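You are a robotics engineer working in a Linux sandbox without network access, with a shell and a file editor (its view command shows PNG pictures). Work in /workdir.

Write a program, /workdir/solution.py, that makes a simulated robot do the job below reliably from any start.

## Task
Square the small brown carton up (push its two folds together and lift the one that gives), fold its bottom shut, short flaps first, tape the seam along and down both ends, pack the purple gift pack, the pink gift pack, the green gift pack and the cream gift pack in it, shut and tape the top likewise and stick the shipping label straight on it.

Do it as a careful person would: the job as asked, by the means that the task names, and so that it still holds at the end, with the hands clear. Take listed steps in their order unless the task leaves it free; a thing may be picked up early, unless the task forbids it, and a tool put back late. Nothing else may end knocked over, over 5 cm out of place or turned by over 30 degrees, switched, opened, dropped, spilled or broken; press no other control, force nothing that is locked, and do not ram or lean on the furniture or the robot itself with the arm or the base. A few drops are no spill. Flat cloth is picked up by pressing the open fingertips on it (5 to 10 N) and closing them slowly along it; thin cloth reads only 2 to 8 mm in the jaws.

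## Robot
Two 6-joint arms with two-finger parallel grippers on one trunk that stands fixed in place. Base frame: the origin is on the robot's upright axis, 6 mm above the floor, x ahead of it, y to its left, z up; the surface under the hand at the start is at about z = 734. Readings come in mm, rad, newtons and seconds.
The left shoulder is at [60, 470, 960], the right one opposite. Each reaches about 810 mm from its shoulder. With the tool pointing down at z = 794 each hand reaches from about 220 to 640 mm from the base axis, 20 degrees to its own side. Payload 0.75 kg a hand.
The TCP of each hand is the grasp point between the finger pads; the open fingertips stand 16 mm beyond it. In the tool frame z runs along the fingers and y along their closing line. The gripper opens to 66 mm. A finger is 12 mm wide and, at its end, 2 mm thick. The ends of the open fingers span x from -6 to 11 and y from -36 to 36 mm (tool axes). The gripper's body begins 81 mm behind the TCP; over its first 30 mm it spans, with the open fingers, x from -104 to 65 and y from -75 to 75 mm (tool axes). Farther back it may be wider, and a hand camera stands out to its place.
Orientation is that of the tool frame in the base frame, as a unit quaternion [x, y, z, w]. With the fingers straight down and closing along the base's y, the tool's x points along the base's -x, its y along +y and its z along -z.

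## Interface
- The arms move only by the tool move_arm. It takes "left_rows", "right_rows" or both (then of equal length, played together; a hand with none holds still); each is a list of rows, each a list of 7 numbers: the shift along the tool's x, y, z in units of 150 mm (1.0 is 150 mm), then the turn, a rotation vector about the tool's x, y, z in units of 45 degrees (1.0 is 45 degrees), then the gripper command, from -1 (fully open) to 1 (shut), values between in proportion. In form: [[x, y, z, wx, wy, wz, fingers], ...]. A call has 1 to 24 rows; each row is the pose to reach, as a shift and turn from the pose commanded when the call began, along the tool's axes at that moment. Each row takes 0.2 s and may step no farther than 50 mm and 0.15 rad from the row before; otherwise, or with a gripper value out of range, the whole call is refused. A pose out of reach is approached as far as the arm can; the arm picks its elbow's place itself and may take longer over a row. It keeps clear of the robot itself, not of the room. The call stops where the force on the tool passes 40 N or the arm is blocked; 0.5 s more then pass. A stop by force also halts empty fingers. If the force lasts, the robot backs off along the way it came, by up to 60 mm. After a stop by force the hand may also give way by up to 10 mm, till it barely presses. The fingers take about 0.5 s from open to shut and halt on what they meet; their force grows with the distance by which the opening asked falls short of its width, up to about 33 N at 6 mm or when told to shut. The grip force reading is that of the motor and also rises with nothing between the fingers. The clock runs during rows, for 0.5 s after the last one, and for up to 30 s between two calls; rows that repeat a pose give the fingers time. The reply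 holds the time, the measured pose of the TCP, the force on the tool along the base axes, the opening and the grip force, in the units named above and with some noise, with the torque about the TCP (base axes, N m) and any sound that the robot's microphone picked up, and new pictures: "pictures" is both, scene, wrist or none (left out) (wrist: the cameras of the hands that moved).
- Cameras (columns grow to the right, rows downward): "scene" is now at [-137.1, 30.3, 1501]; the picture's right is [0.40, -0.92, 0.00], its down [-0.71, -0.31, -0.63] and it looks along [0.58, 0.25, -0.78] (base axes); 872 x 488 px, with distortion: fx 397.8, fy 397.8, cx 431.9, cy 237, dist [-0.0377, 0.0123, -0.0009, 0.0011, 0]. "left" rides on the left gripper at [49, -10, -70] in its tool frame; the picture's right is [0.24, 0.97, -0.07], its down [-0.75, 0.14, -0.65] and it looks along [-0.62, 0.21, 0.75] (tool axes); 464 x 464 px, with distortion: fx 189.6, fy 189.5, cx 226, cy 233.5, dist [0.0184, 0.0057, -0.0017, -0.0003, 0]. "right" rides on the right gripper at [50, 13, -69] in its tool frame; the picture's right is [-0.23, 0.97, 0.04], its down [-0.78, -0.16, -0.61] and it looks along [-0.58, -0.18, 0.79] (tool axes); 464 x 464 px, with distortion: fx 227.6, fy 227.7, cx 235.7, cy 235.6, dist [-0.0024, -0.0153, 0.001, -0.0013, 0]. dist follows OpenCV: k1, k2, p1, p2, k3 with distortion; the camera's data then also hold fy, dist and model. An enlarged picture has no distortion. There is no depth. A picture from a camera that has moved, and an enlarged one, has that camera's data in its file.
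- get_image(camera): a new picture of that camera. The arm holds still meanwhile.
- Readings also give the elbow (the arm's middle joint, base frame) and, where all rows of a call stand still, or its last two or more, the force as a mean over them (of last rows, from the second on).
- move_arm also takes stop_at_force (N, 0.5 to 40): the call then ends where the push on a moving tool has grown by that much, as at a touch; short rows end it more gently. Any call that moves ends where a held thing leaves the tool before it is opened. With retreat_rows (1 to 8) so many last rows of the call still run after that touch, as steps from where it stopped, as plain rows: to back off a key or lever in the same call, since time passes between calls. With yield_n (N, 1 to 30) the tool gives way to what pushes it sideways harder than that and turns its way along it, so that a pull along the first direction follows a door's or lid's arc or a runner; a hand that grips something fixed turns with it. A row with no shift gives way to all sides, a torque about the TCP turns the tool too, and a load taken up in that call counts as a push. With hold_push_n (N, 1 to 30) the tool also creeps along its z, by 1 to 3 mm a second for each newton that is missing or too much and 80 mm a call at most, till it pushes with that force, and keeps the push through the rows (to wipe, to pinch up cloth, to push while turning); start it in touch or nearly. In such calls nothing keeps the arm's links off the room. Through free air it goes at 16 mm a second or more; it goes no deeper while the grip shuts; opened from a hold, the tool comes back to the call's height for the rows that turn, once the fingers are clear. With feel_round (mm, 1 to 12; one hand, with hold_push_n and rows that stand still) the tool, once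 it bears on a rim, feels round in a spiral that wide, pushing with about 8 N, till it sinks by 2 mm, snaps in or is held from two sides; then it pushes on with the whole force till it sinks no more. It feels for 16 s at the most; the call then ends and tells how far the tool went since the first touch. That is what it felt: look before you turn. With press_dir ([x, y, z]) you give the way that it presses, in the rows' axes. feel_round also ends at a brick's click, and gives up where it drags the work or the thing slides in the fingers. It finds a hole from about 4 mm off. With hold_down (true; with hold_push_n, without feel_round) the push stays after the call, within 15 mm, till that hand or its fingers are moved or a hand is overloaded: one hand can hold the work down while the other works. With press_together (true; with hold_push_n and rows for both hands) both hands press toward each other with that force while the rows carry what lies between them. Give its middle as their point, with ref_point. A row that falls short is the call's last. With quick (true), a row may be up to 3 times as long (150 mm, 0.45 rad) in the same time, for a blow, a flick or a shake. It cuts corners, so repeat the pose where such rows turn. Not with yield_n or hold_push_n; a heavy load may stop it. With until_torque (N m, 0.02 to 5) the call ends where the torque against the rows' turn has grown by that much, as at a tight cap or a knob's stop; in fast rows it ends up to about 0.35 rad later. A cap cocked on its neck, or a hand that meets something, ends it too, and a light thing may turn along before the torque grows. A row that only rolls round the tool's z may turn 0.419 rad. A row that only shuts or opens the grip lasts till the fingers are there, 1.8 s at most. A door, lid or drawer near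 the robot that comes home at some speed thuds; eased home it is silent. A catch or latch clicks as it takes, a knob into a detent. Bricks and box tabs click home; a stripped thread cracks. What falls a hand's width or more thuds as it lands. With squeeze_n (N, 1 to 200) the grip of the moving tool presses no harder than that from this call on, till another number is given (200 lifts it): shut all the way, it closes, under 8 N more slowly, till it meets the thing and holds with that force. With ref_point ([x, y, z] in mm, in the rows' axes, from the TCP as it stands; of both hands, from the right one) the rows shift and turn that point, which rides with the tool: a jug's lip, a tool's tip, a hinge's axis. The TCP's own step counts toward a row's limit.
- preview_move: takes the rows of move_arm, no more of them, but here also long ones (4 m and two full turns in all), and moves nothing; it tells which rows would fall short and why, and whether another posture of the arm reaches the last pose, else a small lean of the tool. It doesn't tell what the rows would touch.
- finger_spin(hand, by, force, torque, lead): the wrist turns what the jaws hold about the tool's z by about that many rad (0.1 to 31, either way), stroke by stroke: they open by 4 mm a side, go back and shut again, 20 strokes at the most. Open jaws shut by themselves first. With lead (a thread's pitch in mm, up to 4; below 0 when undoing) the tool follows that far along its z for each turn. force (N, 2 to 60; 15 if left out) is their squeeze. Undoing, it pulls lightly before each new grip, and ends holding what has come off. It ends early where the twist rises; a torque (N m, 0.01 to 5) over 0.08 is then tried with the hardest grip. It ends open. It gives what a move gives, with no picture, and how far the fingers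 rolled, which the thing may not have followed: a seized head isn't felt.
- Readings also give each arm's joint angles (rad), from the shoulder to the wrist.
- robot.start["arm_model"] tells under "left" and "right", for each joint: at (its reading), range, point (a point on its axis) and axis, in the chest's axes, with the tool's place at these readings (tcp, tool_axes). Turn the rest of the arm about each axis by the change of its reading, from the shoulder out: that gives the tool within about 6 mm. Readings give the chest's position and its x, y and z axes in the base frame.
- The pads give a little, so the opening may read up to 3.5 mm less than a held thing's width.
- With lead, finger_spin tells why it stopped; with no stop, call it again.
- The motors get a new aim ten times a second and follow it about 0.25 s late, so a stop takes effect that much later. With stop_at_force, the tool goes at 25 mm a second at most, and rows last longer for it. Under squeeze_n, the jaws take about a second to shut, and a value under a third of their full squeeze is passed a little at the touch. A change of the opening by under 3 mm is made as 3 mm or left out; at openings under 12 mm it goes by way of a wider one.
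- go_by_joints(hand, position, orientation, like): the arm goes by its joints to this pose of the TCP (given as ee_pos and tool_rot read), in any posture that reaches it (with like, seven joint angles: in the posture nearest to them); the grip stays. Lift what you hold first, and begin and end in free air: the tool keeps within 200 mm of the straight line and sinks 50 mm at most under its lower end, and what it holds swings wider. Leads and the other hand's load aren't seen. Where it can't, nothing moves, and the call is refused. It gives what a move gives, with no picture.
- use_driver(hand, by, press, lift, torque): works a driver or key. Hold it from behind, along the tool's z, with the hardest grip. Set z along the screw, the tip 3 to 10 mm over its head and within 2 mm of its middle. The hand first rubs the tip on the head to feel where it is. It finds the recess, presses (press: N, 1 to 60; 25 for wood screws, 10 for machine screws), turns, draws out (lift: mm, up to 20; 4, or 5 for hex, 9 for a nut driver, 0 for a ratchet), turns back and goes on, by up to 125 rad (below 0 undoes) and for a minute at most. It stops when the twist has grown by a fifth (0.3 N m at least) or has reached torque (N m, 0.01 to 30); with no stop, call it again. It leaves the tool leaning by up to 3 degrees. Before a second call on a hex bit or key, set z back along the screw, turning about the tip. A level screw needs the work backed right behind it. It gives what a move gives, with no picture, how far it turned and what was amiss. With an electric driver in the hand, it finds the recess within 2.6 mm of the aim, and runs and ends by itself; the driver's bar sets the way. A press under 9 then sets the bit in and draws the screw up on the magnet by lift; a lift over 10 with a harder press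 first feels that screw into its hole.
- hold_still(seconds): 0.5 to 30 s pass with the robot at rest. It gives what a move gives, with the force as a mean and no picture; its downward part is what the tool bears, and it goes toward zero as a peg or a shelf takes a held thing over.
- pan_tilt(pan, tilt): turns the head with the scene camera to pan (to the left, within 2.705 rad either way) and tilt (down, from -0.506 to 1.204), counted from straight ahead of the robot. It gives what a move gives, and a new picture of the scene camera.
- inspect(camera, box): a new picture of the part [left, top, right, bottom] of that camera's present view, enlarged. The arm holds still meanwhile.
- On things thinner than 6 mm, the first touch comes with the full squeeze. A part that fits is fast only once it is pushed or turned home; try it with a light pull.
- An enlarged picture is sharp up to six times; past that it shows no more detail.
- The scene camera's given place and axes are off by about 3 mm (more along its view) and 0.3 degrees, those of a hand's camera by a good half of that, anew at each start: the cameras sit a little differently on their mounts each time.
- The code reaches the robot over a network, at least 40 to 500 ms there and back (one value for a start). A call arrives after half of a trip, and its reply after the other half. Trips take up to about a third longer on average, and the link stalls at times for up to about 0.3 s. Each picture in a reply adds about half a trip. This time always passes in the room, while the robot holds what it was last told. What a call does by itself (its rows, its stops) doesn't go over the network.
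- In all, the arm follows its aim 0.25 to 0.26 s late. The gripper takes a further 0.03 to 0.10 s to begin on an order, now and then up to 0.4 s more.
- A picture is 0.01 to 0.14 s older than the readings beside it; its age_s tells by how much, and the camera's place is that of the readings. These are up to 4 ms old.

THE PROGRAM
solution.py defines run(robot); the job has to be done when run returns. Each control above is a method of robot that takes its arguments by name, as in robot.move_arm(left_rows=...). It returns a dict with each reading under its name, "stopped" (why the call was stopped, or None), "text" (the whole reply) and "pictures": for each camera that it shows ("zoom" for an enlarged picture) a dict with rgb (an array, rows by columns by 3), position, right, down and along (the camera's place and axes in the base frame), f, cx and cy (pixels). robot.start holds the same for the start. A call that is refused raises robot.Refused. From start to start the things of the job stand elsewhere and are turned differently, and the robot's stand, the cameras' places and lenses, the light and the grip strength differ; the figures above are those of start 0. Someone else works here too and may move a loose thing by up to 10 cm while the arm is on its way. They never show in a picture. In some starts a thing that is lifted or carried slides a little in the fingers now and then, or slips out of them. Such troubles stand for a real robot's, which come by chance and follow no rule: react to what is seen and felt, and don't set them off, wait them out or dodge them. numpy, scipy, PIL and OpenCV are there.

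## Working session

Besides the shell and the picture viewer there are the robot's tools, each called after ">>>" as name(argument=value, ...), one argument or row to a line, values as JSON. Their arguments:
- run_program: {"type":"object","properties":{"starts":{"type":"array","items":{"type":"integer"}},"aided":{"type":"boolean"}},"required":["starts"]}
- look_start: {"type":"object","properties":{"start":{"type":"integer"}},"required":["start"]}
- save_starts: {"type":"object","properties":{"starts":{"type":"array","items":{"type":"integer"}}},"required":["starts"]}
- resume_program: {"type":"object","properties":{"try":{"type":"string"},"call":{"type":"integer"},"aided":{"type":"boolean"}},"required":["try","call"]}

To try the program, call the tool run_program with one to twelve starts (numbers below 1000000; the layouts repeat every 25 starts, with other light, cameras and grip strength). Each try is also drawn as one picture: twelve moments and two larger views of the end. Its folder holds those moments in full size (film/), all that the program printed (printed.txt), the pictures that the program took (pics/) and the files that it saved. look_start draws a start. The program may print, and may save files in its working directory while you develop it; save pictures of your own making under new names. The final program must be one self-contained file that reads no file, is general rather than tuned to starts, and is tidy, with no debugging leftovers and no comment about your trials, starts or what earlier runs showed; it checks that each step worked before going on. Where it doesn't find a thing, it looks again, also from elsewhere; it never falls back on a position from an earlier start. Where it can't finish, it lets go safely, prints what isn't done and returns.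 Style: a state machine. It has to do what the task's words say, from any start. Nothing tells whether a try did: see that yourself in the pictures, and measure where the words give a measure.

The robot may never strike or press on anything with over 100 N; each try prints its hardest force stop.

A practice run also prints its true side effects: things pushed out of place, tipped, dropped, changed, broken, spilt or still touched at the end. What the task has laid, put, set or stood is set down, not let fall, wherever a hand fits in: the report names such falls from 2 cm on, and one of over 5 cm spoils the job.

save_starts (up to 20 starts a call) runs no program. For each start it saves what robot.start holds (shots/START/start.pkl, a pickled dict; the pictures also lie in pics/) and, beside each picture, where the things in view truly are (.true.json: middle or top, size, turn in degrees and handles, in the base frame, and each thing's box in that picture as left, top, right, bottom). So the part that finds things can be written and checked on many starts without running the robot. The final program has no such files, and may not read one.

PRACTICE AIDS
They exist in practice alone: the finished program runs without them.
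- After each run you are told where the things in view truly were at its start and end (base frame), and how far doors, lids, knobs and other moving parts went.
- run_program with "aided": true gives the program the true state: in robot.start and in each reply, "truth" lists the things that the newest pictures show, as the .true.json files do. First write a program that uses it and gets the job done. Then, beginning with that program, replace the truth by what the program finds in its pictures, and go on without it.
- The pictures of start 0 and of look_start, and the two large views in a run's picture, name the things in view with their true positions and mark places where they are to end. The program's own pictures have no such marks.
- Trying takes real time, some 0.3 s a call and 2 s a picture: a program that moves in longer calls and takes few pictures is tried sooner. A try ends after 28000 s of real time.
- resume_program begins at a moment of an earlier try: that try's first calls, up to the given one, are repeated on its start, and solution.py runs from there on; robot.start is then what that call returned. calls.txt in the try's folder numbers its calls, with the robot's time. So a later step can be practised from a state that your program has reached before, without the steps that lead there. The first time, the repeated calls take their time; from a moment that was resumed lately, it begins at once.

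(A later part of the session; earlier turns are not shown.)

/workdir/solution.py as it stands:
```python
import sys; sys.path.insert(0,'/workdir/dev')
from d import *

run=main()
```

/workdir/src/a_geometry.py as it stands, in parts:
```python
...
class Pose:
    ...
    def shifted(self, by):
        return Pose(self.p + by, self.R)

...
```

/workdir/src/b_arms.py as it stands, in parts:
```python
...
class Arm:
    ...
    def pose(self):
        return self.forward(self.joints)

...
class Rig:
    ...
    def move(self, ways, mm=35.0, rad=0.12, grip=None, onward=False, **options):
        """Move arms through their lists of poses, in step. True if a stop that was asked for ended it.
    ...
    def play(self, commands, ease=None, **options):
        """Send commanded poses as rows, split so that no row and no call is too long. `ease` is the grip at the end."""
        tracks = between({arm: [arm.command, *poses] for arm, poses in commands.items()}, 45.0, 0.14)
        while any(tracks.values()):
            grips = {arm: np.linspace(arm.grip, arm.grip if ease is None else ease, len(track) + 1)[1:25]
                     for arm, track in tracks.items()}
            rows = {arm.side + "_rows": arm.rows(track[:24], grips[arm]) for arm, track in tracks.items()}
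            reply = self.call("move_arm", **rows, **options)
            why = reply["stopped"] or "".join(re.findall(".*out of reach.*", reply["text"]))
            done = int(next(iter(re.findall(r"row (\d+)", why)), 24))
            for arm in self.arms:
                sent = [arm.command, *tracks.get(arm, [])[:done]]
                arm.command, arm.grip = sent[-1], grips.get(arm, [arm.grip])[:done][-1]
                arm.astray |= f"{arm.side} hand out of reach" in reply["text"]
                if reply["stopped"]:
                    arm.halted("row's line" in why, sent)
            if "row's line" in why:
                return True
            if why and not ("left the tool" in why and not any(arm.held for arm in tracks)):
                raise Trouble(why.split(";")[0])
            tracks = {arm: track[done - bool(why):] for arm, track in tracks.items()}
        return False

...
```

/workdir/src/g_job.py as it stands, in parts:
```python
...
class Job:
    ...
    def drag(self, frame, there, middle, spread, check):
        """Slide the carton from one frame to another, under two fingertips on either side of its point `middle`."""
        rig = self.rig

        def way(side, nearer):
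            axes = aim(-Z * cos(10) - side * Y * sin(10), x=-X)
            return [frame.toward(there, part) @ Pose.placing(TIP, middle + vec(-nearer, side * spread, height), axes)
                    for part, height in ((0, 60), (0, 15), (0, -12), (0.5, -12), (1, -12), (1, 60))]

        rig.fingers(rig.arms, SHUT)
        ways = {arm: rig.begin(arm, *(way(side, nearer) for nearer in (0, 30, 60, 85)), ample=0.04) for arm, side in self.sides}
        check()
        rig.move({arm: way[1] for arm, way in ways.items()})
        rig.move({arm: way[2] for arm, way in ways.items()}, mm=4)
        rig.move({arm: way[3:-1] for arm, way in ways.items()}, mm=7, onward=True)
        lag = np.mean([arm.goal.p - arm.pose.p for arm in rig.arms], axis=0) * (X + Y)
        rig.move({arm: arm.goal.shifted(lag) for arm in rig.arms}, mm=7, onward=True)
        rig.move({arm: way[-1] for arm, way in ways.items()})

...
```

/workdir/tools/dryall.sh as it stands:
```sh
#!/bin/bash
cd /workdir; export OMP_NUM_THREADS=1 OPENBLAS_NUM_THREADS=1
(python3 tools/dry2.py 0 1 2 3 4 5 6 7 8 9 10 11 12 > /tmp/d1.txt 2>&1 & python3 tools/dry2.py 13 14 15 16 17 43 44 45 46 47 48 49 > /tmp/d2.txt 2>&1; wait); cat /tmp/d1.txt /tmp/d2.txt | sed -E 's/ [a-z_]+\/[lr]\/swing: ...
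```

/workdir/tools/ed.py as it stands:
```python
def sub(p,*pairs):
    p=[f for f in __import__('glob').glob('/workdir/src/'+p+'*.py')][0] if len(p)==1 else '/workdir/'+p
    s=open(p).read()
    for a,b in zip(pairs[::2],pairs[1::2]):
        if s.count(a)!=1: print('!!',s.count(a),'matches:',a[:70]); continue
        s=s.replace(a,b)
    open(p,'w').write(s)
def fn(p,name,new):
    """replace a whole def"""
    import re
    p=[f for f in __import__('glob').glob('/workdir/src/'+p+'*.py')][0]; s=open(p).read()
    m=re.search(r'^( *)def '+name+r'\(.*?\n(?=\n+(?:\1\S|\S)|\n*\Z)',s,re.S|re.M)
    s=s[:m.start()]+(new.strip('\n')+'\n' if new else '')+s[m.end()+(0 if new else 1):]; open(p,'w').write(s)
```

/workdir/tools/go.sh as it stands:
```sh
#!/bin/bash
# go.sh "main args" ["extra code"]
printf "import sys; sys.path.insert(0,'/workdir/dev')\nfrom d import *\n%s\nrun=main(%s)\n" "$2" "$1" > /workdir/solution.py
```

```bash
cd /workdir && for f in runs/1{29,33}_start*/full.txt; do grep -E " L(102|103) " $f | sed -E 's/ w[0-9.]+ s[0-9]+ q\[[^]]*\]//g; s/move_arm //' | tr '\n' ' ' | cut -c1-330; echo; done; sed -n '/def place_carton/,/def open_carton/p' src/g_job.py
```

```text
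#80 L102 l p[373,197,757] F[-3,3,15] r p[392,-121,760] F[-3,-7,21] #81 L103 l p[354,169,753] F[-1,8,7] r p[356,-150,762] F[7,4,3] #487 L102 l p[413,79,849] F[-3,6,16] r p[349,-57,853] F[-7,-12,27] #488 L103 l p[382,159,850] F[9,-5,5] r p[398,12,854] F[-12,-14,15] 

#63 L102 l p[320,182,759] F[-3,8,16] r p[335,-136,764] F[-3,-5,14] #64 L103 l p[351,159,759] F[-9,10,15] r p[351,-159,764] F[3,4,5] #466 L102 l p[415,82,854] F[0,2,21] r p[352,-55,855] F[-5,-9,20] #467 L103 l p[381,160,855] F[9,-5,5] r p[398,12,855] F[-10,-14,12] 

#98 L102 l p[419,175,751] F[-4,2,8] r p[337,-135,757] F[-4,-3,12] #99 L103 l p[355,166,752] F[6,-4,0] r p[351,-153,757] F[-4,-4,4] 

#101 L102 l p[301,215,769] F[-7,7,24] r p[355,-102,768] F[-10,-14,32] #102 L103 l p[352,170,767] F[-7,14,17] r p[354,-151,770] F[4,5,10] #507 L102 l p[412,80,862] F[-2,5,21] r p[350,-56,861] F[-5,-7,22] #508 L103 l p[383,159,863] F[9,-3,7] r p[397,12,860] F[-12,-15,12] 

#64 L102 l p[364,139,774] F[-1,4,10] r p[312,-175,776] F[-5,-5,17] #65 L103 l p[351,136,772] F[3,0,6] r p[346,-181,777] F[-10,-6,13] #478 L102 l p[415,80,867] F[-3,5,21] r p[353,-56,869] F[-4,-5,21] #479 L103 l p[382,159,869] F[9,-2,5] r p[396,13,869] F[-12,-16,12] 

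#65 L102 l p[326,214,768] F[-4,2,12] r p[460,-77,774] F[-4,-7,15] #66 L103 l p[351,168,768] F[-4,8,10] r p[353,-151,774] F[7,4,1] #90 L102 l p[349,169,768] F[-1,4,12] r p[387,-148,774] F[-3,-5,17] #91 L103 l p[352,168,767] F[-4,4,5] r p[355,-151,774] F[7,4,1] #498 L102 l p[415,82,862] F[-2,4,21] r p[353,-54,864] F[-3,-6,23] #499

#64 L102 l p[342,193,761] F[-5,5,26] r p[340,-124,760] F[0,2,4] #65 L103 l p[339,180,762] F[0,10,17] r p[332,-141,761] F[4,5,-1] #468 L102 l p[419,86,858] F[-4,7,24] r p[355,-47,851] F[-3,-4,20] #469 L103 l p[384,158,857] F[11,-4,8] r p[395,13,850] F[-11,-13,8] 

#83 L102 l p[477,169,762] F[-8,6,7] r p[381,-136,768] F[-3,-4,12] #84 L103 l p[355,165,764] F[7,-4,0] r p[354,-150,768] F[7,4,2] #108 L102 l p[360,166,763] F[-2,4,13] r p[352,-151,767] F[-2,-3,19] #109 L103 l p[356,166,763] F[6,-3,0] r p[353,-152,768] F[2,-1,6] #517 L102 l p[415,81,857] F[-3,2,19] r p[353,-52,860] F[-5,-7,25] #5

#66 L102 l p[431,133,765] F[1,0,6] r p[364,-178,767] F[-4,-3,11] #67 L103 l p[353,164,765] F[5,-4,-1] r p[353,-154,769] F[-2,-7,7] #476 L102 l p[417,83,860] F[-2,7,23] r p[352,-53,860] F[-5,-7,22] #477 L103 l p[384,161,860] F[10,-2,8] r p[397,11,859] F[-14,-16,10] 

#108 L102 l p[300,123,771] F[-3,8,20] r p[390,-181,770] F[-3,-3,8] #109 L103 l p[333,189,771] F[3,-7,6] r p[332,-122,770] F[2,0,2] #598 L102 l p[424,86,868] F[0,2,14] r p[358,-48,861] F[-4,-5,15] #599 L103 l p[379,158,867] F[7,-6,2] r p[395,12,860] F[-10,-11,10] 

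#67 L102 l p[441,173,768] F[-2,2,8] r p[402,-143,772] F[-4,-4,14] #68 L103 l p[355,165,768] F[5,-2,0] r p[355,-151,774] F[6,3,2] #487 L102 l p[415,81,863] F[-3,4,21] r p[353,-55,864] F[-4,-5,21] #488 L103 l p[382,160,864] F[10,-4,6] r p[397,12,864] F[-11,-14,12] 

#79 L102 l p[335,152,774] F[-5,11,22] r p[325,-172,771] F[-5,-9,30] #80 L103 l p[350,164,773] F[-8,4,14] r p[352,-160,772] F[-12,-12,23] #488 L102 l p[416,82,865] F[-1,3,22] r p[353,-52,864] F[-2,-6,21] #489 L103 l p[383,159,866] F[10,-4,6] r p[396,13,864] F[-10,-12,10] 

#66 L102 l p[333,246,764] F[-7,12,34] r p[350,-78,763] F[-7,-11,28] #67 L103 l p[334,242,765] F[4,-5,3] r p[351,-79,768] F[-4,-6,2] #91 L102 l p[332,244,764] F[-7,9,24] r p[354,-77,763] F[-5,-8,18] #92 L103 l p[334,192,765] F[-3,12,18] r p[335,-129,765] F[5,7,3] 

#64 L102 l p[353,126,756] F[-4,5,13] r p[429,-185,760] F[-6,-6,17] #65 L103 l p[354,128,756] F[-3,6,6] r p[357,-191,761] F[8,2,4] #479 L102 l p[417,83,851] F[-4,8,24] r p[353,-53,851] F[-8,-10,28] #480 L103 l p[384,159,851] F[11,-3,7] r p[397,12,852] F[-11,-15,16] 

#63 L102 l p[309,211,771] F[-4,7,22] r p[301,-108,775] F[-2,-3,6] #64 L103 l p[351,168,771] F[-8,8,16] r p[350,-152,775] F[-4,-2,2] #484 L102 l p[419,78,866] F[-1,3,20] r p[354,-57,866] F[-4,-6,21] #485 L103 l p[382,161,867] F[9,-2,6] r p[397,11,864] F[-11,-16,11] 

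#67 L102 l p[438,177,770] F[0,3,10] r p[438,-144,775] F[-6,-6,10] #68 L103 l p[356,186,770] F[6,-1,1] r p[353,-133,775] F[6,2,0] #92 L102 l p[363,184,770] F[-2,3,13] r p[367,-136,775] F[-3,-3,11] #93 L103 l p[356,186,770] F[7,-3,0] r p[354,-133,775] F[6,0,0] #512 L102 l p[414,80,865] F[-3,5,21] r p[350,-55,866] F[-5,-10,20] #513

#68 L102 l p[328,223,769] F[-8,8,25] r p[482,-60,768] F[-13,-13,18] #69 L103 l p[326,194,769] F[-4,11,19] r p[349,-127,770] F[10,0,7] #70 L103 l p[327,189,769] F[-2,10,17] r p[329,-133,771] F[9,3,7] #471 L102 l p[415,83,864] F[-5,5,23] r p[354,-53,862] F[-5,-6,17] #472 L103 l p[382,159,864] F[9,-3,7] r p[395,13,861] F[-12,-14,12

#64 L102 l p[447,211,768] F[-4,2,13] r p[334,-89,770] F[-8,-8,12] #65 L103 l p[357,175,768] F[7,0,4] r p[353,-139,770] F[6,6,3] #471 L102 l p[413,84,862] F[-2,5,23] r p[352,-53,861] F[-2,-3,20] #472 L103 l p[380,158,862] F[10,-4,6] r p[397,12,861] F[-11,-14,11] 

#66 L102 l p[441,171,776] F[-3,3,17] r p[390,-150,774] F[-8,-8,26] #67 L103 l p[389,167,774] F[8,-2,5] r p[391,-156,776] F[8,4,7] #476 L102 l p[414,83,867] F[-3,5,22] r p[348,-53,867] F[-3,-6,22] #477 L103 l p[381,159,867] F[10,-4,6] r p[396,14,868] F[-12,-15,12] 

#79 L102 l p[309,182,771] F[-4,10,30] r p[397,-124,774] F[-3,-7,12] #80 L103 l p[351,199,771] F[-7,-2,16] r p[356,-114,774] F[8,4,2] #513 L102 l p[422,90,867] F[1,0,12] r p[362,-43,864] F[-4,-6,22] #514 L103 l p[379,157,866] F[7,-6,1] r p[398,13,864] F[-9,-12,14] 

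    def place_carton(self):
        """Slide the flat carton to its place, in stages if the straight way is barred."""
        bench, sheet = self.bench, self.SHEET
        for last in (False, False, False, True):
            base, neighbours = bench.base, bench.neighbours()
            least = min(5, distances(base @ sheet, neighbours).min())
            there = self.opening_place(lambda frame: distances(base.toward(frame, 0.5) @ sheet, neighbours).min() >= least)
            slack = 40 if last else 20 if distances(base @ self.OPENING_ROOM, neighbours).min() > 7 else 6
            if np.abs(there @ sheet - base @ sheet).max() < slack:
                return self.open_carton
            self.again = self.clear_packs
            self.drag(base, there, (-35, -85, 10), 160, self.check_flat_carton)
            self.rig.park(self.left, self.right)
            bench.see_all()
        raise Trouble("the carton does not slide with the hands")

    def check_flat_carton(self):
        bench = self.bench
        seen, share = slide([self.eyes.close(bench.carton.blocks())], Carton.lying(Pose(), bench.gape).blocks(), bench.base)
        if share < 0.35 or seen.gap(bench.base)[0] > 4:
            raise Trouble("the carton has been moved")

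    def open_carton(self):
```

```bash
cd /workdir/tools && python3 - <<'E'
from ed import *
sub('g','((0, 60), (0, 15), (0, -12), (0.5, -12), (1, -12), (1, 60))','((0, 60), (0, 15), (0, -7), (0.5, -7), (1, -7), (1, 60))',
'''        rig.move({arm: way[3:-1] for arm, way in ways.items()}, mm=7, onward=True)
''','''        deeper = {arm: np.clip((21 - arm.force[2]) / 1.5, -3, 9) for arm in rig.arms}
        rig.move({arm: [pose.shifted(-deeper[arm] * Z) for pose in way[2:-1]] for arm, way in ways.items()}, mm=7, onward=True)
''')
E
cd .. && tools/dryall.sh 2>&1 | tail -30 | cut -c1-160; tools/go.sh ""
```

```text
0 360 at/[350,130,-4]/:7 open_carton/l/pack[265]:7 open_carton/l/pack[269]:7 open_carton/r/gun[270]:5 open_carton/r/gun[273]:5 at/[365,-5,65]/:16 flip_carton/r/
1 363 at/[380,90,0]/:18 at/[395,-25,65]/:44 at/[609,339,84]/:155 lab/[20,0,-1]/:
2 374 at/[350,110,-4]/:15 at/[370,120,-4]/:3 open_carton/r/gun[273]:7 at/[375,-15,65]/:15 lab/[20,0,-1]/:
3 360 at/[380,90,0]/:17 at/[395,-25,65]/:48 lab/[20,0,-1]/:
4 385 at/[350,110,4]/:2 at/[400,470,-90]/:28 at/[380,100,0]/:2 at/[500,470,90]/:28 at/[390,110,0]/:12 open_carton/r/gun[270]:2 open_carton/r/gun[273]:4 at/[385,
5 364 at/[380,90,0]/:13 at/[395,-25,65]/:45 lab/[20,0,-1]/:
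6 372 at/[380,90,0]/:24 at/[330,480,90]/:27 open_carton/r/gun[270]:3 open_carton/r/gun[273]:4 at/[395,-25,65]/:27 lab/[20,0,-1]/:
7 360 at/[360,110,0]/:14 open_carton/r/gun[273]:7 at/[395,-25,65]/:16 lab/[20,0,-1]/:
8 357 at/[380,50,0]/:15 at/[395,-25,65]/:45 lab/[20,0,-1]/:
9 359 at/[380,90,0]/:35 open_carton/r/gun[270]:4 open_carton/r/gun[273]:5 at/[395,-25,65]/:54 lab/[20,0,-1]/:
10 369 at/[380,110,0]/:13 open_carton/r/gun[273]:6 at/[395,-15,65]/:13 at/[605,205,89]/:58 lab/[35,0,-1]/:
11 366 at/[370,100,-4]/:11 open_carton/r/gun[273]:6 at/[385,-15,65]/:12 lab/[20,0,-1]/:
12 362 at/[380,90,0]/:25 at/[395,-25,65]/:50 lab/[20,0,-1]/:
13 364 at/[410,100,0]/:10 open_carton/r/gun[270]:3 open_carton/r/gun[273]:4 at/[395,-25,65]/:15 lab/[20,0,-1]/:
14 371 at/[380,90,0]/:28 at/[550,460,-90]/:26 at/[395,-25,65]/:45 lab/[20,0,-1]/:
15 359 at/[350,110,8]/:5 open_carton/l/pack[265]:8 open_carton/l/pack[269]:8 open_carton/r/gun[273]:5 at/[395,-25,65]/:23 lab/[30,0,-1]/:
16 364 at/[360,50,0]/:16 at/[395,-25,65]/:34 lab/[20,0,-1]/:
17 371 at/[350,70,12]/:13 at/[430,480,-90]/:27 open_carton/r/gun[270]:3 open_carton/r/gun[273]:4 stand_carton/r/gun[325]:7 at/[395,-25,65]/:26 lab/[20,0,-1]/:
43 357 at/[380,80,0]/:17 at/[395,-25,65]/:33 lab/[20,0,-1]/:
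44 356 at/[380,90,0]/:12 at/[395,-25,65]/:45 pack_gift/l/plat[795]:4 lab/[20,0,-1]/:
45 388 at/[402,-349,37]/:82 at/[380,90,0]/:26 at/[500,500,-90]/:10 open_carton/r/gun[270]:3 open_carton/r/gun[273]:4 at/[395,-25,65]/:34 lab/[35,0,-1]/:
46 362 at/[380,60,0]/:20 at/[395,-25,65]/:12 lab/[20,0,-1]/:
47 362 at/[380,90,0]/:23 at/[395,-25,65]/:23 lab/[20,0,-1]/:
48 356 at/[380,90,0]/:27 at/[395,-25,65]/:46 lab/[20,0,-1]/:
49 376 at/[380,70,0]/:12 at/[400,500,90]/:28 at/[380,90,0]/:13 at/[395,-25,65]/:48 lab/[20,0,-1]/:
```

>>> run_program(
  starts=[57,64,66,67,68,71,72,73,74,75,76,77],
)

```text
start 57: the program ran to its end; ended at 1024 s after 507 calls; force stops 0; side effects: none; picture: runs/134_start57/film.png
truly, at the start (base frame, mm): small brown carton middle [364.0, 170.0, 742.0], turned -86.0 degrees; purple gift pack middle [247.0, 386.0, 759.0], turned -74.0 degrees; small brown carton inside top [319.0, 167.0, 829.0], turned -86.0 degrees; pink gift pack middle [539.0, 482.0, 759.0], turned 85.0 degrees; green gift pack middle [560.0, 296.0, 759.0], turned -101.0 degrees; cream gift pack middle [409.0, 393.0, 759.0], turned -30.0 degrees; shipping label middle [624.0, -118.0, 816.0], turned -86.0 degrees; small brown carton back bottom flap middle [282.0, -6.0, 752.0], turned to 0.0 degrees (shut 90.0, open 0.0); small brown carton back wall middle [375.0, 0.0, 752.0], turned to 178.0 degrees (shut 90.0, open 0.0); small brown carton front bottom flap middle [270.0, 163.0, 742.0], turned to 0.0 degrees (shut 90.0, open 0.0); small brown carton left bottom flap middle [272.0, 198.0, 749.0], turned to 0.0 degrees (shut 90.0, open 0.0); small brown carton left wall middle [361.0, 205.0, 749.0], turned to 2.0 degrees (shut 90.0, open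 0.0); small brown carton back top flap middle [469.0, 7.0, 752.0], turned to 0.0 degrees (shut 90.0, open 0.0); small brown carton front top flap middle [457.0, 176.0, 742.0], turned to 0.0 degrees (shut 90.0, open 0.0); small brown carton left top flap middle [451.0, 211.0, 749.0], turned to 0.0 degrees (shut 90.0, open 0.0); red tape gun middle [421.0, -283.0, 769.0], turned 30.0 degrees
truly, at the end (base frame, mm): small brown carton middle [389.0, -4.0, 793.0], turned -176.0 degrees; purple gift pack middle [321.0, 75.0, 766.0], turned -86.0 degrees; green gift pack middle [311.0, 87.0, 802.0], turned -89.0 degrees; cream gift pack middle [378.0, 82.0, 799.0], turned -89.0 degrees; shipping label middle [386.0, 45.0, 846.0], turned -86.0 degrees; red tape gun middle [428.0, -279.0, 769.0], turned 30.0 degrees; white liner pad middle [516.0, -587.0, 753.0], turned -80.0 degrees; small brown carton back wall middle [379.0, 169.0, 793.0], turned to 89.4 degrees (shut 90.0, open 0.0); small brown carton back top flap middle [382.0, 126.0, 843.0], turned to 89.9 degrees (shut 90.0, open 0.0)
truly, parts that move: small brown carton back bottom flap turns from 90 (shut) to 0 (open) degrees: 0 at the start, -0.6 to 90 on the way, 90 at the end; small brown carton back wall turns from 90 (shut) to 0 (open) degrees: 178 at the start, 47.2 to 178 on the way, 89.4 at the end; small brown carton front bottom flap turns from 90 (shut) to 0 (open) degrees: 0 at the start, -0.9 to 90.4 on the way, 90 at the end; small brown carton left bottom flap turns from 90 (shut) to 0 (open) degrees: 0 at the start, -1 to 163.5 on the way, 89.7 at the end; small brown carton left wall turns from 90 (shut) to 0 (open) degrees: 2 at the start, 2 to 132.8 on the way, 90.6 at the end; small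 brown carton back top flap turns from 90 (shut) to 0 (open) degrees: 0 at the start, -48 to 90 on the way, 89.9 at the end; small brown carton front top flap turns from 90 (shut) to 0 (open) degrees: 0 at the start, -48.5 to 90.3 on the way, 90.1 at the end; small brown carton left top flap turns from 90 (shut) to 0 (open) degrees: 0 at the start, 0 to 156.5 on the way, 89.9 at the end

start 64: the program ran to its end; ended at 1356 s after 541 calls; force stops 0; side effects: none; picture: runs/134_start64/film.png
truly, at the start (base frame, mm): small brown carton middle [406.0, 126.0, 732.0], turned -86.0 degrees; purple gift pack middle [608.0, 158.0, 748.0], turned -85.0 degrees; small brown carton inside top [361.0, 123.0, 819.0], turned -86.0 degrees; pink gift pack middle [447.0, 391.0, 748.0], turned 97.0 degrees; green gift pack middle [364.0, 389.0, 748.0], turned 109.0 degrees; cream gift pack middle [295.0, 332.0, 748.0], turned 96.0 degrees; shipping label middle [665.0, -163.0, 806.0], turned -86.0 degrees; small brown carton back bottom flap middle [323.0, -50.0, 742.0], turned to 0.0 degrees (shut 90.0, open 0.0); small brown carton front bottom flap middle [312.0, 120.0, 732.0], turned to 0.0 degrees (shut 90.0, open 0.0); small brown carton back wall middle [417.0, -44.0, 742.0], turned to 178.0 degrees (shut 90.0, open 0.0); small brown carton left bottom flap middle [313.0, 155.0, 739.0], turned to 0.0 degrees (shut 90.0, open 0.0); small brown carton left wall middle [403.0, 161.0, 739.0], turned to 2.0 degrees (shut 90.0, open 0.0); small brown carton back top flap middle [510.0, -38.0, 742.0], turned to 0.0 degrees (shut 90.0, open 0.0); small brown carton front top flap middle [499.0, 132.0, 732.0], turned to 0.0 degrees (shut 90.0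, open 0.0); small brown carton left top flap middle [493.0, 167.0, 739.0], turned to 0.0 degrees (shut 90.0, open 0.0); pink ribbon reel middle [639.0, 422.0, 742.0], turned -38.0 degrees
truly, at the end (base frame, mm): small brown carton middle [399.0, 4.0, 783.0], turned -175.0 degrees; purple gift pack middle [329.0, 88.0, 756.0], turned -83.0 degrees; pink gift pack middle [392.0, 91.0, 752.0], turned 95.0 degrees; green gift pack middle [320.0, 87.0, 791.0], turned 96.0 degrees; cream gift pack middle [384.0, 89.0, 788.0], turned 95.0 degrees; shipping label middle [385.0, 52.0, 836.0], turned -85.0 degrees; red tape gun middle [467.0, -329.0, 760.0], turned 31.0 degrees; small brown carton back wall middle [380.0, 176.0, 783.0], turned to 91.6 degrees (shut 90.0, open 0.0); small brown carton back top flap middle [384.0, 133.0, 834.0], turned to 89.9 degrees (shut 90.0, open 0.0)
truly, parts that move: small brown carton back bottom flap turns from 90 (shut) to 0 (open) degrees: 0 at the start, 0 to 90.1 on the way, 90 at the end; small brown carton front bottom flap turns from 90 (shut) to 0 (open) degrees: 0 at the start, 0 to 90.4 on the way, 90 at the end; small brown carton back wall turns from 90 (shut) to 0 (open) degrees: 178 at the start, 45.1 to 178 on the way, 91.6 at the end; small brown carton left bottom flap turns from 90 (shut) to 0 (open) degrees: 0 at the start, -2.2 to 162.2 on the way, 89.7 at the end; small brown carton left wall turns from 90 (shut) to 0 (open) degrees: 2 at the start, 2 to 134.9 on the way, 88.4 at the end; small brown carton back top flap turns from 90 (shut) to 0 (open) degrees: 0 at the start, -48.3 to 90 on the way, 89.9 at the end; small brown carton front top flap turns from 90 (shut) to 0 (open) degrees: 0 at the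 start, -49 to 90.3 on the way, 90.1 at the end; small brown carton left top flap turns from 90 (shut) to 0 (open) degrees: 0 at the start, 0 to 161.7 on the way, 89.8 at the end

start 66: the program ran to its end; ended at 1104 s after 522 calls; force stops 0; side effects: none; picture: runs/134_start66/film.png
truly, at the start (base frame, mm): small brown carton middle [443.0, 88.0, 743.0], turned -93.0 degrees; purple gift pack middle [422.0, 306.0, 758.0], turned -95.0 degrees; small brown carton inside top [399.0, 91.0, 829.0], turned -93.0 degrees; pink gift pack middle [648.0, 369.0, 758.0], turned -172.0 degrees; green gift pack middle [516.0, 298.0, 758.0], turned -92.0 degrees; cream gift pack middle [328.0, 316.0, 758.0], turned 94.0 degrees; shipping label middle [666.0, -230.0, 816.0], turned -93.0 degrees; small brown carton back bottom flap middle [340.0, -76.0, 753.0], turned to 0.0 degrees (shut 90.0, open 0.0); small brown carton front bottom flap middle [349.0, 93.0, 743.0], turned to 0.0 degrees (shut 90.0, open 0.0); small brown carton left bottom flap middle [355.0, 128.0, 750.0], turned to 0.0 degrees (shut 90.0, open 0.0); small brown carton back wall middle [434.0, -82.0, 753.0], turned to 178.0 degrees (shut 90.0, open 0.0); small brown carton left wall middle [445.0, 123.0, 750.0], turned to 2.0 degrees (shut 90.0, open 0.0); small brown carton back top flap middle [527.0, -87.0, 753.0], turned to 0.0 degrees (shut 90.0, open 0.0); small brown carton front top flap middle [537.0, 83.0, 743.0], turned to 0.0 degrees (shut 90.0, open 0.0); small brown carton left top flap middle [535.0, 118.0, 750.0], turned to 0.0 degrees (shut 90.0, open 0.0)
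truly, at the end (base frame, mm): small brown carton middle [393.0, 1.0, 793.0], turned -176.0 degrees; purple gift pack middle [327.0, 83.0, 765.0], turned -86.0 degrees; small brown carton inside top [387.0, 88.0, 749.0], turned -176.0 degrees; green gift pack middle [316.0, 84.0, 799.0], turned -86.0 degrees; cream gift pack middle [382.0, 88.0, 796.0], turned 94.0 degrees; shipping label middle [385.0, 50.0, 846.0], turned -85.0 degrees; red tape gun middle [429.0, -358.0, 770.0], turned -37.0 degrees; small brown carton back wall middle [380.0, 174.0, 793.0], turned to 90.6 degrees (shut 90.0, open 0.0); small brown carton back top flap middle [382.0, 131.0, 844.0], turned to 90.2 degrees (shut 90.0, open 0.0)
truly, parts that move: small brown carton back bottom flap turns from 90 (shut) to 0 (open) degrees: 0 at the start, 0 to 90.3 on the way, 90 at the end; small brown carton front bottom flap turns from 90 (shut) to 0 (open) degrees: 0 at the start, 0 to 90.4 on the way, 90 at the end; small brown carton left bottom flap turns from 90 (shut) to 0 (open) degrees: 0 at the start, -1.1 to 161.4 on the way, 89.7 at the end; small brown carton back wall turns from 90 (shut) to 0 (open) degrees: 178 at the start, 46.2 to 178 on the way, 90.6 at the end; small brown carton left wall turns from 90 (shut) to 0 (open) degrees: 2 at the start, 2 to 133.8 on the way, 89.4 at the end; small brown carton back top flap turns from 90 (shut) to 0 (open) degrees: 0 at the start, -45.2 to 90.3 on the way, 90.2 at the end; small brown carton front top flap turns from 90 (shut) to 0 (open) degrees: 0 at the start, -44.2 to 90.3 on the way, 90.2 at the end; small brown carton left top flap turns from 90 (shut) to 0 (open) degrees: 0 at the start, 0 to 160.7 on the way, 89.9 at the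 end

start 67: the program ran to its end; ended at 615 s after 463 calls; force stops 0; side effects: none; picture: runs/134_start67/film.png
truly, at the start (base frame, mm): small brown carton middle [374.0, 85.0, 743.0], turned -96.0 degrees; purple gift pack middle [583.0, 94.0, 760.0], turned -70.0 degrees; small brown carton inside top [329.0, 90.0, 830.0], turned -96.0 degrees; pink gift pack middle [375.0, 318.0, 760.0], turned 69.0 degrees; green gift pack middle [561.0, 289.0, 760.0], turned -74.0 degrees; cream gift pack middle [454.0, 310.0, 760.0], turned -102.0 degrees; shipping label middle [578.0, -245.0, 817.0], turned -96.0 degrees; small brown carton back wall middle [355.0, -84.0, 753.0], turned to 178.0 degrees (shut 90.0, open 0.0); small brown carton back bottom flap middle [261.0, -74.0, 753.0], turned to 0.0 degrees (shut 90.0, open 0.0); small brown carton back top flap middle [448.0, -95.0, 753.0], turned to 0.0 degrees (shut 90.0, open 0.0); small brown carton front bottom flap middle [280.0, 95.0, 743.0], turned to 0.0 degrees (shut 90.0, open 0.0); small brown carton left wall middle [378.0, 120.0, 750.0], turned to 2.0 degrees (shut 90.0, open 0.0); small brown carton front top flap middle [467.0, 74.0, 743.0], turned to 0.0 degrees (shut 90.0, open 0.0); small brown carton left bottom flap middle [288.0, 130.0, 750.0], turned to 0.0 degrees (shut 90.0, open 0.0); small brown carton left top flap middle [467.0, 109.0, 750.0], turned to 0.0 degrees (shut 90.0, open 0.0); red tape gun middle [353.0, -382.0, 770.0], turned 37.0 degrees
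truly, at the end (base frame, mm): small brown carton middle [353.0, 58.0, 743.0], turned -92.0 degrees; purple gift pack middle [435.0, 477.0, 760.0], turned -90.0 degrees; small brown carton inside top [308.0, 60.0, 830.0], turned -92.0 degrees; pink gift pack middle [375.0, 318.0, 760.0], turned 69.0 degrees; green gift pack middle [561.0, 289.0, 760.0], turned -74.0 degrees; cream gift pack middle [454.0, 310.0, 760.0], turned -102.0 degrees; shipping label middle [578.0, -245.0, 817.0], turned -96.0 degrees; red tape gun middle [353.0, -382.0, 770.0], turned 37.0 degrees; white liner pad middle [387.0, -687.0, 754.0], turned -90.0 degrees
truly, parts that move: small brown carton back wall turns from 90 (shut) to 0 (open) degrees: 178 at the start, 178 to 178 on the way, 178 at the end; small brown carton back bottom flap turns from 90 (shut) to 0 (open) degrees: 0 at the start, 0 to 0 on the way, 0 at the end; small brown carton back top flap turns from 90 (shut) to 0 (open) degrees: 0 at the start, 0 to 0 on the way, 0 at the end; small brown carton front bottom flap turns from 90 (shut) to 0 (open) degrees: 0 at the start, 0 to 0 on the way, 0 at the end; small brown carton left wall turns from 90 (shut) to 0 (open) degrees: 2 at the start, 2 to 2 on the way, 2 at the end; small brown carton front top flap turns from 90 (shut) to 0 (open) degrees: 0 at the start, 0 to 0 on the way, 0 at the end; small brown carton left bottom flap turns from 90 (shut) to 0 (open) degrees: 0 at the start, 0 to 0 on the way, 0 at the end; small brown carton left top flap turns from 90 (shut) to 0 (open) degrees: 0 at the start, 0 to 0 on the way, 0 at the end

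start 68: the program ran to its end; ended at 1044 s after 506 calls; force stops 0; side effects: none; picture: runs/134_start68/film.png
truly, at the start (base frame, mm): small brown carton middle [350.0, 104.0, 738.0], turned -88.0 degrees; purple gift pack middle [628.0, 331.0, 753.0], turned 89.0 degrees; small brown carton inside top [305.0, 102.0, 825.0], turned -88.0 degrees; pink gift pack middle [402.0, 341.0, 753.0], turned -84.0 degrees; green gift pack middle [285.0, 347.0, 753.0], turned 105.0 degrees; cream gift pack middle [469.0, 304.0, 753.0], turned 92.0 degrees; shipping label middle [607.0, -179.0, 812.0], turned -95.0 degrees; small brown carton back wall middle [357.0, -66.0, 748.0], turned to 178.0 degrees (shut 90.0, open 0.0); small brown carton back bottom flap middle [263.0, -70.0, 748.0], turned to 0.0 degrees (shut 90.0, open 0.0); small brown carton back top flap middle [451.0, -62.0, 748.0], turned to 0.0 degrees (shut 90.0, open 0.0); small brown carton left wall middle [348.0, 139.0, 745.0], turned to 2.0 degrees (shut 90.0, open 0.0); small brown carton front bottom flap middle [256.0, 100.0, 738.0], turned to 0.0 degrees (shut 90.0, open 0.0); small brown carton front top flap middle [443.0, 108.0, 738.0], turned to 0.0 degrees (shut 90.0, open 0.0); small brown carton left bottom flap middle [258.0, 135.0, 745.0], turned to 0.0 degrees (shut 90.0, open 0.0); small brown carton left top flap middle [438.0, 143.0, 745.0], turned to 0.0 degrees (shut 90.0, open 0.0); label feeder middle [633.0, -181.0, 774.0], turned -95.0 degrees
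truly, at the end (base frame, mm): small brown carton middle [394.0, -1.0, 789.0], turned -175.0 degrees; purple gift pack middle [326.0, 83.0, 760.0], turned 96.0 degrees; pink gift pack middle [389.0, 86.0, 757.0], turned -85.0 degrees; green gift pack middle [315.0, 78.0, 794.0], turned 95.0 degrees; cream gift pack middle [380.0, 85.0, 790.0], turned 94.0 degrees; shipping label middle [387.0, 46.0, 842.0], turned -85.0 degrees; red tape gun middle [422.0, -411.0, 766.0], turned -29.0 degrees; small brown carton back wall middle [377.0, 172.0, 789.0], turned to 90.3 degrees (shut 90.0, open 0.0); small brown carton back top flap middle [381.0, 129.0, 840.0], turned to 90.2 degrees (shut 90.0, open 0.0); white liner pad middle [489.0, -662.0, 750.0], turned -85.0 degrees
truly, parts that move: small brown carton back wall turns from 90 (shut) to 0 (open) degrees: 178 at the start, 46.2 to 178 on the way, 90.3 at the end; small brown carton back bottom flap turns from 90 (shut) to 0 (open) degrees: 0 at the start, 0 to 90.4 on the way, 90 at the end; small brown carton back top flap turns from 90 (shut) to 0 (open) degrees: 0 at the start, -48 to 90.3 on the way, 90.2 at the end; small brown carton left wall turns from 90 (shut) to 0 (open) degrees: 2 at the start, 2 to 133.8 on the way, 89.7 at the end; small brown carton front bottom flap turns from 90 (shut) to 0 (open) degrees: 0 at the start, 0 to 90.4 on the way, 90 at the end; small brown carton front top flap turns from 90 (shut) to 0 (open) degrees: 0 at the start, -48 to 90.3 on the way, 90.2 at the end; small brown carton left bottom flap turns from 90 (shut) to 0 (open) degrees: 0 at the start, -2.4 to 162.3 on the way, 89.7 at the end; small brown carton left top flap turns from 90 (shut) to 0 (open) degrees: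 0 at the start, 0 to 161 on the way, 89.9 at the end

start 71: the program ran to its end; ended at 1118 s after 511 calls; force stops 0; side effects: none; picture: runs/134_start71/film.png
truly, at the start (base frame, mm): small brown carton middle [380.0, 62.0, 751.0], turned -99.0 degrees; purple gift pack middle [361.0, 330.0, 767.0], turned -91.0 degrees; small brown carton inside top [336.0, 69.0, 837.0], turned -99.0 degrees; pink gift pack middle [522.0, 449.0, 767.0], turned -3.0 degrees; green gift pack middle [451.0, 282.0, 767.0], turned -98.0 degrees; cream gift pack middle [274.0, 310.0, 767.0], turned 102.0 degrees; shipping label middle [633.0, -248.0, 824.0], turned -92.0 degrees; small brown carton back wall middle [355.0, -106.0, 760.0], turned to 178.0 degrees (shut 90.0, open 0.0); small brown carton left wall middle [386.0, 96.0, 758.0], turned to 2.0 degrees (shut 90.0, open 0.0); small brown carton back bottom flap middle [262.0, -92.0, 760.0], turned to 0.0 degrees (shut 90.0, open 0.0); small brown carton front bottom flap middle [288.0, 76.0, 751.0], turned to 0.0 degrees (shut 90.0, open 0.0); small brown carton left bottom flap middle [297.0, 110.0, 758.0], turned to 0.0 degrees (shut 90.0, open 0.0); small brown carton back top flap middle [447.0, -120.0, 760.0], turned to 0.0 degrees (shut 90.0, open 0.0); small brown carton front top flap middle [473.0, 47.0, 751.0], turned to 0.0 degrees (shut 90.0, open 0.0); small brown carton left top flap middle [475.0, 83.0, 758.0], turned to 0.0 degrees (shut 90.0, open 0.0); carton leaflet middle [673.0, 73.0, 882.0], turned -95.0 degrees
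truly, at the end (base frame, mm): small brown carton middle [396.0, 3.0, 801.0], turned -174.0 degrees; purple gift pack middle [326.0, 82.0, 774.0], turned -83.0 degrees; pink gift pack middle [388.0, 89.0, 770.0], turned -85.0 degrees; green gift pack middle [320.0, 83.0, 810.0], turned -88.0 degrees; cream gift pack middle [381.0, 88.0, 806.0], turned 96.0 degrees; shipping label middle [389.0, 50.0, 854.0], turned -84.0 degrees; red tape gun middle [440.0, -402.0, 778.0], turned -9.0 degrees; small brown carton back wall middle [375.0, 176.0, 801.0], turned to 91.0 degrees (shut 90.0, open 0.0); small brown carton back top flap middle [380.0, 133.0, 852.0], turned to 90.2 degrees (shut 90.0, open 0.0); white liner pad middle [431.0, -686.0, 762.0], turned -87.0 degrees
truly, parts that move: small brown carton back wall turns from 90 (shut) to 0 (open) degrees: 178 at the start, 46.6 to 178 on the way, 91 at the end; small brown carton left wall turns from 90 (shut) to 0 (open) degrees: 2 at the start, 2 to 133.4 on the way, 89 at the end; small brown carton back bottom flap turns from 90 (shut) to 0 (open) degrees: 0 at the start, -0.1 to 90.4 on the way, 90 at the end; small brown carton front bottom flap turns from 90 (shut) to 0 (open) degrees: 0 at the start, 0 to 90.4 on the way, 90 at the end; small brown carton left bottom flap turns from 90 (shut) to 0 (open) degrees: 0 at the start, -2.3 to 162.5 on the way, 89.7 at the end; small brown carton back top flap turns from 90 (shut) to 0 (open) degrees: 0 at the start, -47.4 to 90.3 on the way, 90.2 at the end; small brown carton front top flap turns from 90 (shut) to 0 (open) degrees: 0 at the start, -47.2 to 90.3 on the way, 90.2 at the end; small brown carton left top flap turns from 90 (shut) to 0 (open)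 degrees: 0 at the start, 0 to 161 on the way, 89.9 at the end

start 72: the program ran to its end; ended at 1054 s after 504 calls; force stops 0; side effects: none; picture: runs/134_start72/film.png
truly, at the start (base frame, mm): small brown carton middle [383.0, 158.0, 746.0], turned -66.0 degrees; purple gift pack middle [550.0, 270.0, 763.0], turned 151.0 degrees; small brown carton inside top [343.0, 139.0, 833.0], turned -66.0 degrees; pink gift pack middle [265.0, 395.0, 763.0], turned 68.0 degrees; green gift pack middle [495.0, 436.0, 763.0], turned -84.0 degrees; cream gift pack middle [357.0, 465.0, 763.0], turned -69.0 degrees; shipping label middle [693.0, -152.0, 820.0], turned -75.0 degrees; small brown carton back bottom flap middle [368.0, -36.0, 756.0], turned to 0.0 degrees (shut 90.0, open 0.0); small brown carton back wall middle [453.0, 3.0, 756.0], turned to 178.0 degrees (shut 90.0, open 0.0); small brown carton front bottom flap middle [298.0, 119.0, 746.0], turned to 0.0 degrees (shut 90.0, open 0.0); small brown carton left bottom flap middle [287.0, 153.0, 753.0], turned to 0.0 degrees (shut 90.0, open 0.0); small brown carton left wall middle [369.0, 190.0, 753.0], turned to 2.0 degrees (shut 90.0, open 0.0); small brown carton back top flap middle [539.0, 41.0, 756.0], turned to 0.0 degrees (shut 90.0, open 0.0); small brown carton front top flap middle [469.0, 196.0, 746.0], turned to 0.0 degrees (shut 90.0, open 0.0); small brown carton left top flap middle [451.0, 227.0, 753.0], turned to 0.0 degrees (shut 90.0, open 0.0); red tape gun middle [454.0, -317.0, 773.0], turned -19.0 degrees
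truly, at the end (base frame, mm): small brown carton middle [394.0, -2.0, 797.0], turned -176.0 degrees; purple gift pack middle [326.0, 89.0, 770.0], turned 95.0 degrees; small brown carton inside top [388.0, 84.0, 752.0], turned -176.0 degrees; pink gift pack middle [392.0, 86.0, 766.0], turned 94.0 degrees; green gift pack middle [320.0, 80.0, 806.0], turned -85.0 degrees; cream gift pack middle [384.0, 86.0, 803.0], turned -87.0 degrees; shipping label middle [387.0, 47.0, 850.0], turned -86.0 degrees; red tape gun middle [455.0, -321.0, 773.0], turned -19.0 degrees; small brown carton back wall middle [380.0, 171.0, 797.0], turned to 90.7 degrees (shut 90.0, open 0.0); small brown carton back top flap middle [383.0, 128.0, 848.0], turned to 89.9 degrees (shut 90.0, open 0.0)
truly, parts that move: small brown carton back bottom flap turns from 90 (shut) to 0 (open) degrees: 0 at the start, 0 to 90.1 on the way, 90 at the end; small brown carton back wall turns from 90 (shut) to 0 (open) degrees: 178 at the start, 45.5 to 178 on the way, 90.7 at the end; small brown carton front bottom flap turns from 90 (shut) to 0 (open) degrees: 0 at the start, -1.2 to 90.4 on the way, 90 at the end; small brown carton left bottom flap turns from 90 (shut) to 0 (open) degrees: 0 at the start, -1.1 to 163.4 on the way, 89.7 at the end; small brown carton left wall turns from 90 (shut) to 0 (open) degrees: 2 at the start, 2 to 134.5 on the way, 89.3 at the end; small brown carton back top flap turns from 90 (shut) to 0 (open) degrees: 0 at the start, -48.5 to 90 on the way, 89.9 at the end; small brown carton front top flap turns from 90 (shut) to 0 (open) degrees: 0 at the start, -49.1 to 90.3 on the way, 90.1 at the end; small brown carton left top flap turns from 90 (shut) to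 0 (open) degrees: 0 at the start, 0 to 160.9 on the way, 89.9 at the end

start 73: the program ran to its end; ended at 1110 s after 543 calls; force stops 1, the hardest at 43 N; side effects: none; picture: runs/134_start73/film.png
truly, at the start (base frame, mm): small brown carton middle [368.0, 114.0, 736.0], turned -90.0 degrees; purple gift pack middle [349.0, 357.0, 751.0], turned 93.0 degrees; small brown carton inside top [323.0, 114.0, 823.0], turned -90.0 degrees; pink gift pack middle [282.0, 330.0, 751.0], turned 91.0 degrees; green gift pack middle [526.0, 399.0, 751.0], turned -96.0 degrees; cream gift pack middle [430.0, 371.0, 751.0], turned -105.0 degrees; shipping label middle [607.0, -192.0, 810.0], turned -90.0 degrees; small brown carton back bottom flap middle [273.0, -56.0, 746.0], turned to 0.0 degrees (shut 90.0, open 0.0); small brown carton back wall middle [367.0, -56.0, 746.0], turned to 178.0 degrees (shut 90.0, open 0.0); small brown carton front bottom flap middle [274.0, 114.0, 736.0], turned to 0.0 degrees (shut 90.0, open 0.0); small brown carton left bottom flap middle [278.0, 149.0, 743.0], turned to 0.0 degrees (shut 90.0, open 0.0); small brown carton left wall middle [368.0, 149.0, 743.0], turned to 2.0 degrees (shut 90.0, open 0.0); small brown carton back top flap middle [461.0, -57.0, 746.0], turned to 0.0 degrees (shut 90.0, open 0.0); small brown carton front top flap middle [462.0, 113.0, 736.0], turned to 0.0 degrees (shut 90.0, open 0.0); small brown carton left top flap middle [458.0, 148.0, 743.0], turned to 0.0 degrees (shut 90.0, open 0.0); red tape gun middle [375.0, -349.0, 763.0], turned 25.0 degrees
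truly, at the end (base frame, mm): small brown carton middle [395.0, -4.0, 787.0], turned -177.0 degrees; purple gift pack middle [328.0, 80.0, 758.0], turned 93.0 degrees; pink gift pack middle [395.0, 88.0, 755.0], turned 93.0 degrees; green gift pack middle [317.0, 98.0, 792.0], turned -88.0 degrees; cream gift pack middle [386.0, 85.0, 788.0], turned -88.0 degrees; shipping label middle [391.0, 46.0, 840.0], turned -88.0 degrees; red tape gun middle [381.0, -350.0, 763.0], turned 24.0 degrees; white liner pad middle [465.0, -652.0, 749.0], turned -84.0 degrees; small brown carton back wall middle [386.0, 170.0, 787.0], turned to 90.1 degrees (shut 90.0, open 0.0); small brown carton back top flap middle [388.0, 127.0, 837.0], turned to 90.1 degrees (shut 90.0, open 0.0)
truly, parts that move: small brown carton back bottom flap turns from 90 (shut) to 0 (open) degrees: 0 at the start, 0 to 90.2 on the way, 90 at the end; small brown carton back wall turns from 90 (shut) to 0 (open) degrees: 178 at the start, 46.8 to 178 on the way, 90.1 at the end; small brown carton front bottom flap turns from 90 (shut) to 0 (open) degrees: 0 at the start, 0 to 90.4 on the way, 90 at the end; small brown carton left bottom flap turns from 90 (shut) to 0 (open) degrees: 0 at the start, -0.9 to 164.3 on the way, 89.7 at the end; small brown carton left wall turns from 90 (shut) to 0 (open) degrees: 2 at the start, 2 to 133.2 on the way, 89.9 at the end; small brown carton back top flap turns from 90 (shut) to 0 (open) degrees: 0 at the start, -44.5 to 90.1 on the way, 90.1 at the end; small brown carton front top flap turns from 90 (shut) to 0 (open) degrees: 0 at the start, -44.8 to 90.3 on the way, 90.1 at the end; small brown carton left top flap turns from 90 (shut) to 0 (open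) degrees: 0 at the start, 0 to 159.5 on the way, 89.9 at the end

start 74: the program ran to its end; ended at 1029 s after 527 calls; force stops 0; side effects: none; picture: runs/134_start74/film.png
truly, at the start (base frame, mm): purple gift pack middle [319.0, 273.0, 757.0], turned -93.0 degrees; small brown carton inside top [443.0, 99.0, 829.0], turned -107.0 degrees; pink gift pack middle [649.0, 377.0, 757.0], turned -94.0 degrees; green gift pack middle [543.0, 328.0, 757.0], turned -61.0 degrees; cream gift pack middle [424.0, 334.0, 757.0], turned -84.0 degrees; shipping label middle [637.0, -255.0, 816.0], turned -81.0 degrees; small brown carton back bottom flap middle [346.0, -49.0, 752.0], turned to 0.0 degrees (shut 90.0, open 0.0); small brown carton back wall middle [435.0, -77.0, 752.0], turned to 178.0 degrees (shut 90.0, open 0.0); small brown carton front bottom flap middle [396.0, 113.0, 742.0], turned to 0.0 degrees (shut 90.0, open 0.0); small brown carton left bottom flap middle [410.0, 146.0, 749.0], turned to 0.0 degrees (shut 90.0, open 0.0); small brown carton back top flap middle [525.0, -104.0, 752.0], turned to 0.0 degrees (shut 90.0, open 0.0); small brown carton left wall middle [496.0, 119.0, 749.0], turned to 2.0 degrees (shut 90.0, open 0.0); small brown carton front top flap middle [575.0, 58.0, 742.0], turned to 0.0 degrees (shut 90.0, open 0.0); small brown carton left top flap middle [582.0, 93.0, 749.0], turned to 0.0 degrees (shut 90.0, open 0.0)
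truly, at the end (base frame, mm): small brown carton middle [393.0, 0.0, 793.0], turned -175.0 degrees; purple gift pack middle [326.0, 82.0, 764.0], turned -84.0 degrees; small brown carton inside top [386.0, 86.0, 748.0], turned -175.0 degrees; green gift pack middle [317.0, 79.0, 797.0], turned -85.0 degrees; cream gift pack middle [383.0, 88.0, 793.0], turned -86.0 degrees; shipping label middle [389.0, 42.0, 846.0], turned -85.0 degrees; red tape gun middle [383.0, -404.0, 770.0], turned -20.0 degrees; small brown carton back wall middle [377.0, 173.0, 793.0], turned to 90.5 degrees (shut 90.0, open 0.0); white liner pad middle [445.0, -670.0, 754.0], turned -90.0 degrees; small brown carton back top flap middle [381.0, 130.0, 844.0], turned to 90.2 degrees (shut 90.0, open 0.0)
truly, parts that move: small brown carton back bottom flap turns from 90 (shut) to 0 (open) degrees: 0 at the start, -1.4 to 90.3 on the way, 90 at the end; small brown carton back wall turns from 90 (shut) to 0 (open) degrees: 178 at the start, 47.5 to 178 on the way, 90.5 at the end; small brown carton front bottom flap turns from 90 (shut) to 0 (open) degrees: 0 at the start, -1.5 to 90.3 on the way, 90 at the end; small brown carton left bottom flap turns from 90 (shut) to 0 (open) degrees: 0 at the start, -1.5 to 161.6 on the way, 89.7 at the end; small brown carton back top flap turns from 90 (shut) to 0 (open) degrees: 0 at the start, -48.9 to 90.3 on the way, 90.2 at the end; small brown carton left wall turns from 90 (shut) to 0 (open) degrees: 2 at the start, 2 to 132.5 on the way, 89.5 at the end; small brown carton front top flap turns from 90 (shut) to 0 (open) degrees: 0 at the start, -47.9 to 90.3 on the way, 90.2 at the end; small brown carton left top flap turns from 90 (shut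) to 0 (open) degrees: 0 at the start, 0 to 161.1 on the way, 89.9 at the end

start 75: the program ran to its end; ended at 1010 s after 504 calls; force stops 0; side effects: none; picture: runs/134_start75/film.png
truly, at the start (base frame, mm): small brown carton middle [398.0, 157.0, 735.0], turned -92.0 degrees; purple gift pack middle [483.0, 373.0, 751.0], turned -100.0 degrees; small brown carton inside top [354.0, 158.0, 822.0], turned -92.0 degrees; pink gift pack middle [607.0, 362.0, 751.0], turned -56.0 degrees; green gift pack middle [389.0, 376.0, 751.0], turned 70.0 degrees; cream gift pack middle [292.0, 419.0, 751.0], turned 89.0 degrees; shipping label middle [625.0, -158.0, 809.0], turned -92.0 degrees; small brown carton back bottom flap middle [297.0, -9.0, 745.0], turned to 0.0 degrees (shut 90.0, open 0.0); small brown carton back wall middle [391.0, -13.0, 745.0], turned to 178.0 degrees (shut 90.0, open 0.0); small brown carton front bottom flap middle [305.0, 161.0, 735.0], turned to 0.0 degrees (shut 90.0, open 0.0); small brown carton left bottom flap middle [310.0, 195.0, 742.0], turned to 0.0 degrees (shut 90.0, open 0.0); small brown carton left wall middle [400.0, 192.0, 742.0], turned to 2.0 degrees (shut 90.0, open 0.0); small brown carton back top flap middle [485.0, -17.0, 745.0], turned to 0.0 degrees (shut 90.0, open 0.0); small brown carton front top flap middle [492.0, 153.0, 735.0], turned to 0.0 degrees (shut 90.0, open 0.0); small brown carton left top flap middle [490.0, 188.0, 742.0], turned to 0.0 degrees (shut 90.0, open 0.0); red tape gun middle [396.0, -294.0, 763.0], turned 60.0 degrees
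truly, at the end (base frame, mm): small brown carton middle [389.0, 3.0, 786.0], turned -176.0 degrees; purple gift pack middle [325.0, 85.0, 758.0], turned -86.0 degrees; pink gift pack middle [383.0, 99.0, 754.0], turned -88.0 degrees; green gift pack middle [314.0, 82.0, 792.0], turned 95.0 degrees; cream gift pack middle [378.0, 91.0, 788.0], turned 94.0 degrees; shipping label middle [381.0, 53.0, 839.0], turned -86.0 degrees; red tape gun middle [400.0, -292.0, 763.0], turned 60.0 degrees; white liner pad middle [466.0, -612.0, 748.0], turned -86.0 degrees; small brown carton back wall middle [375.0, 176.0, 786.0], turned to 90.2 degrees (shut 90.0, open 0.0); small brown carton back top flap middle [378.0, 133.0, 837.0], turned to 89.9 degrees (shut 90.0, open 0.0)
truly, parts that move: small brown carton back bottom flap turns from 90 (shut) to 0 (open) degrees: 0 at the start, 0 to 90 on the way, 90 at the end; small brown carton back wall turns from 90 (shut) to 0 (open) degrees: 178 at the start, 45.4 to 178 on the way, 90.2 at the end; small brown carton front bottom flap turns from 90 (shut) to 0 (open) degrees: 0 at the start, -0.3 to 90.3 on the way, 90 at the end; small brown carton left bottom flap turns from 90 (shut) to 0 (open) degrees: 0 at the start, -0.9 to 161.7 on the way, 89.7 at the end; small brown carton left wall turns from 90 (shut) to 0 (open) degrees: 2 at the start, 2 to 134.6 on the way, 89.8 at the end; small brown carton back top flap turns from 90 (shut) to 0 (open) degrees: 0 at the start, -40.2 to 90 on the way, 89.9 at the end; small brown carton front top flap turns from 90 (shut) to 0 (open) degrees: 0 at the start, -40 to 90.3 on the way, 90.1 at the end; small brown carton left top flap turns from 90 (shut) to 0 (open) degrees: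 0 at the start, 0 to 160.7 on the way, 89.9 at the end

start 76: the program ran to its end; ended at 914 s after 469 calls; force stops 0; side effects: none; picture: runs/134_start76/film.png
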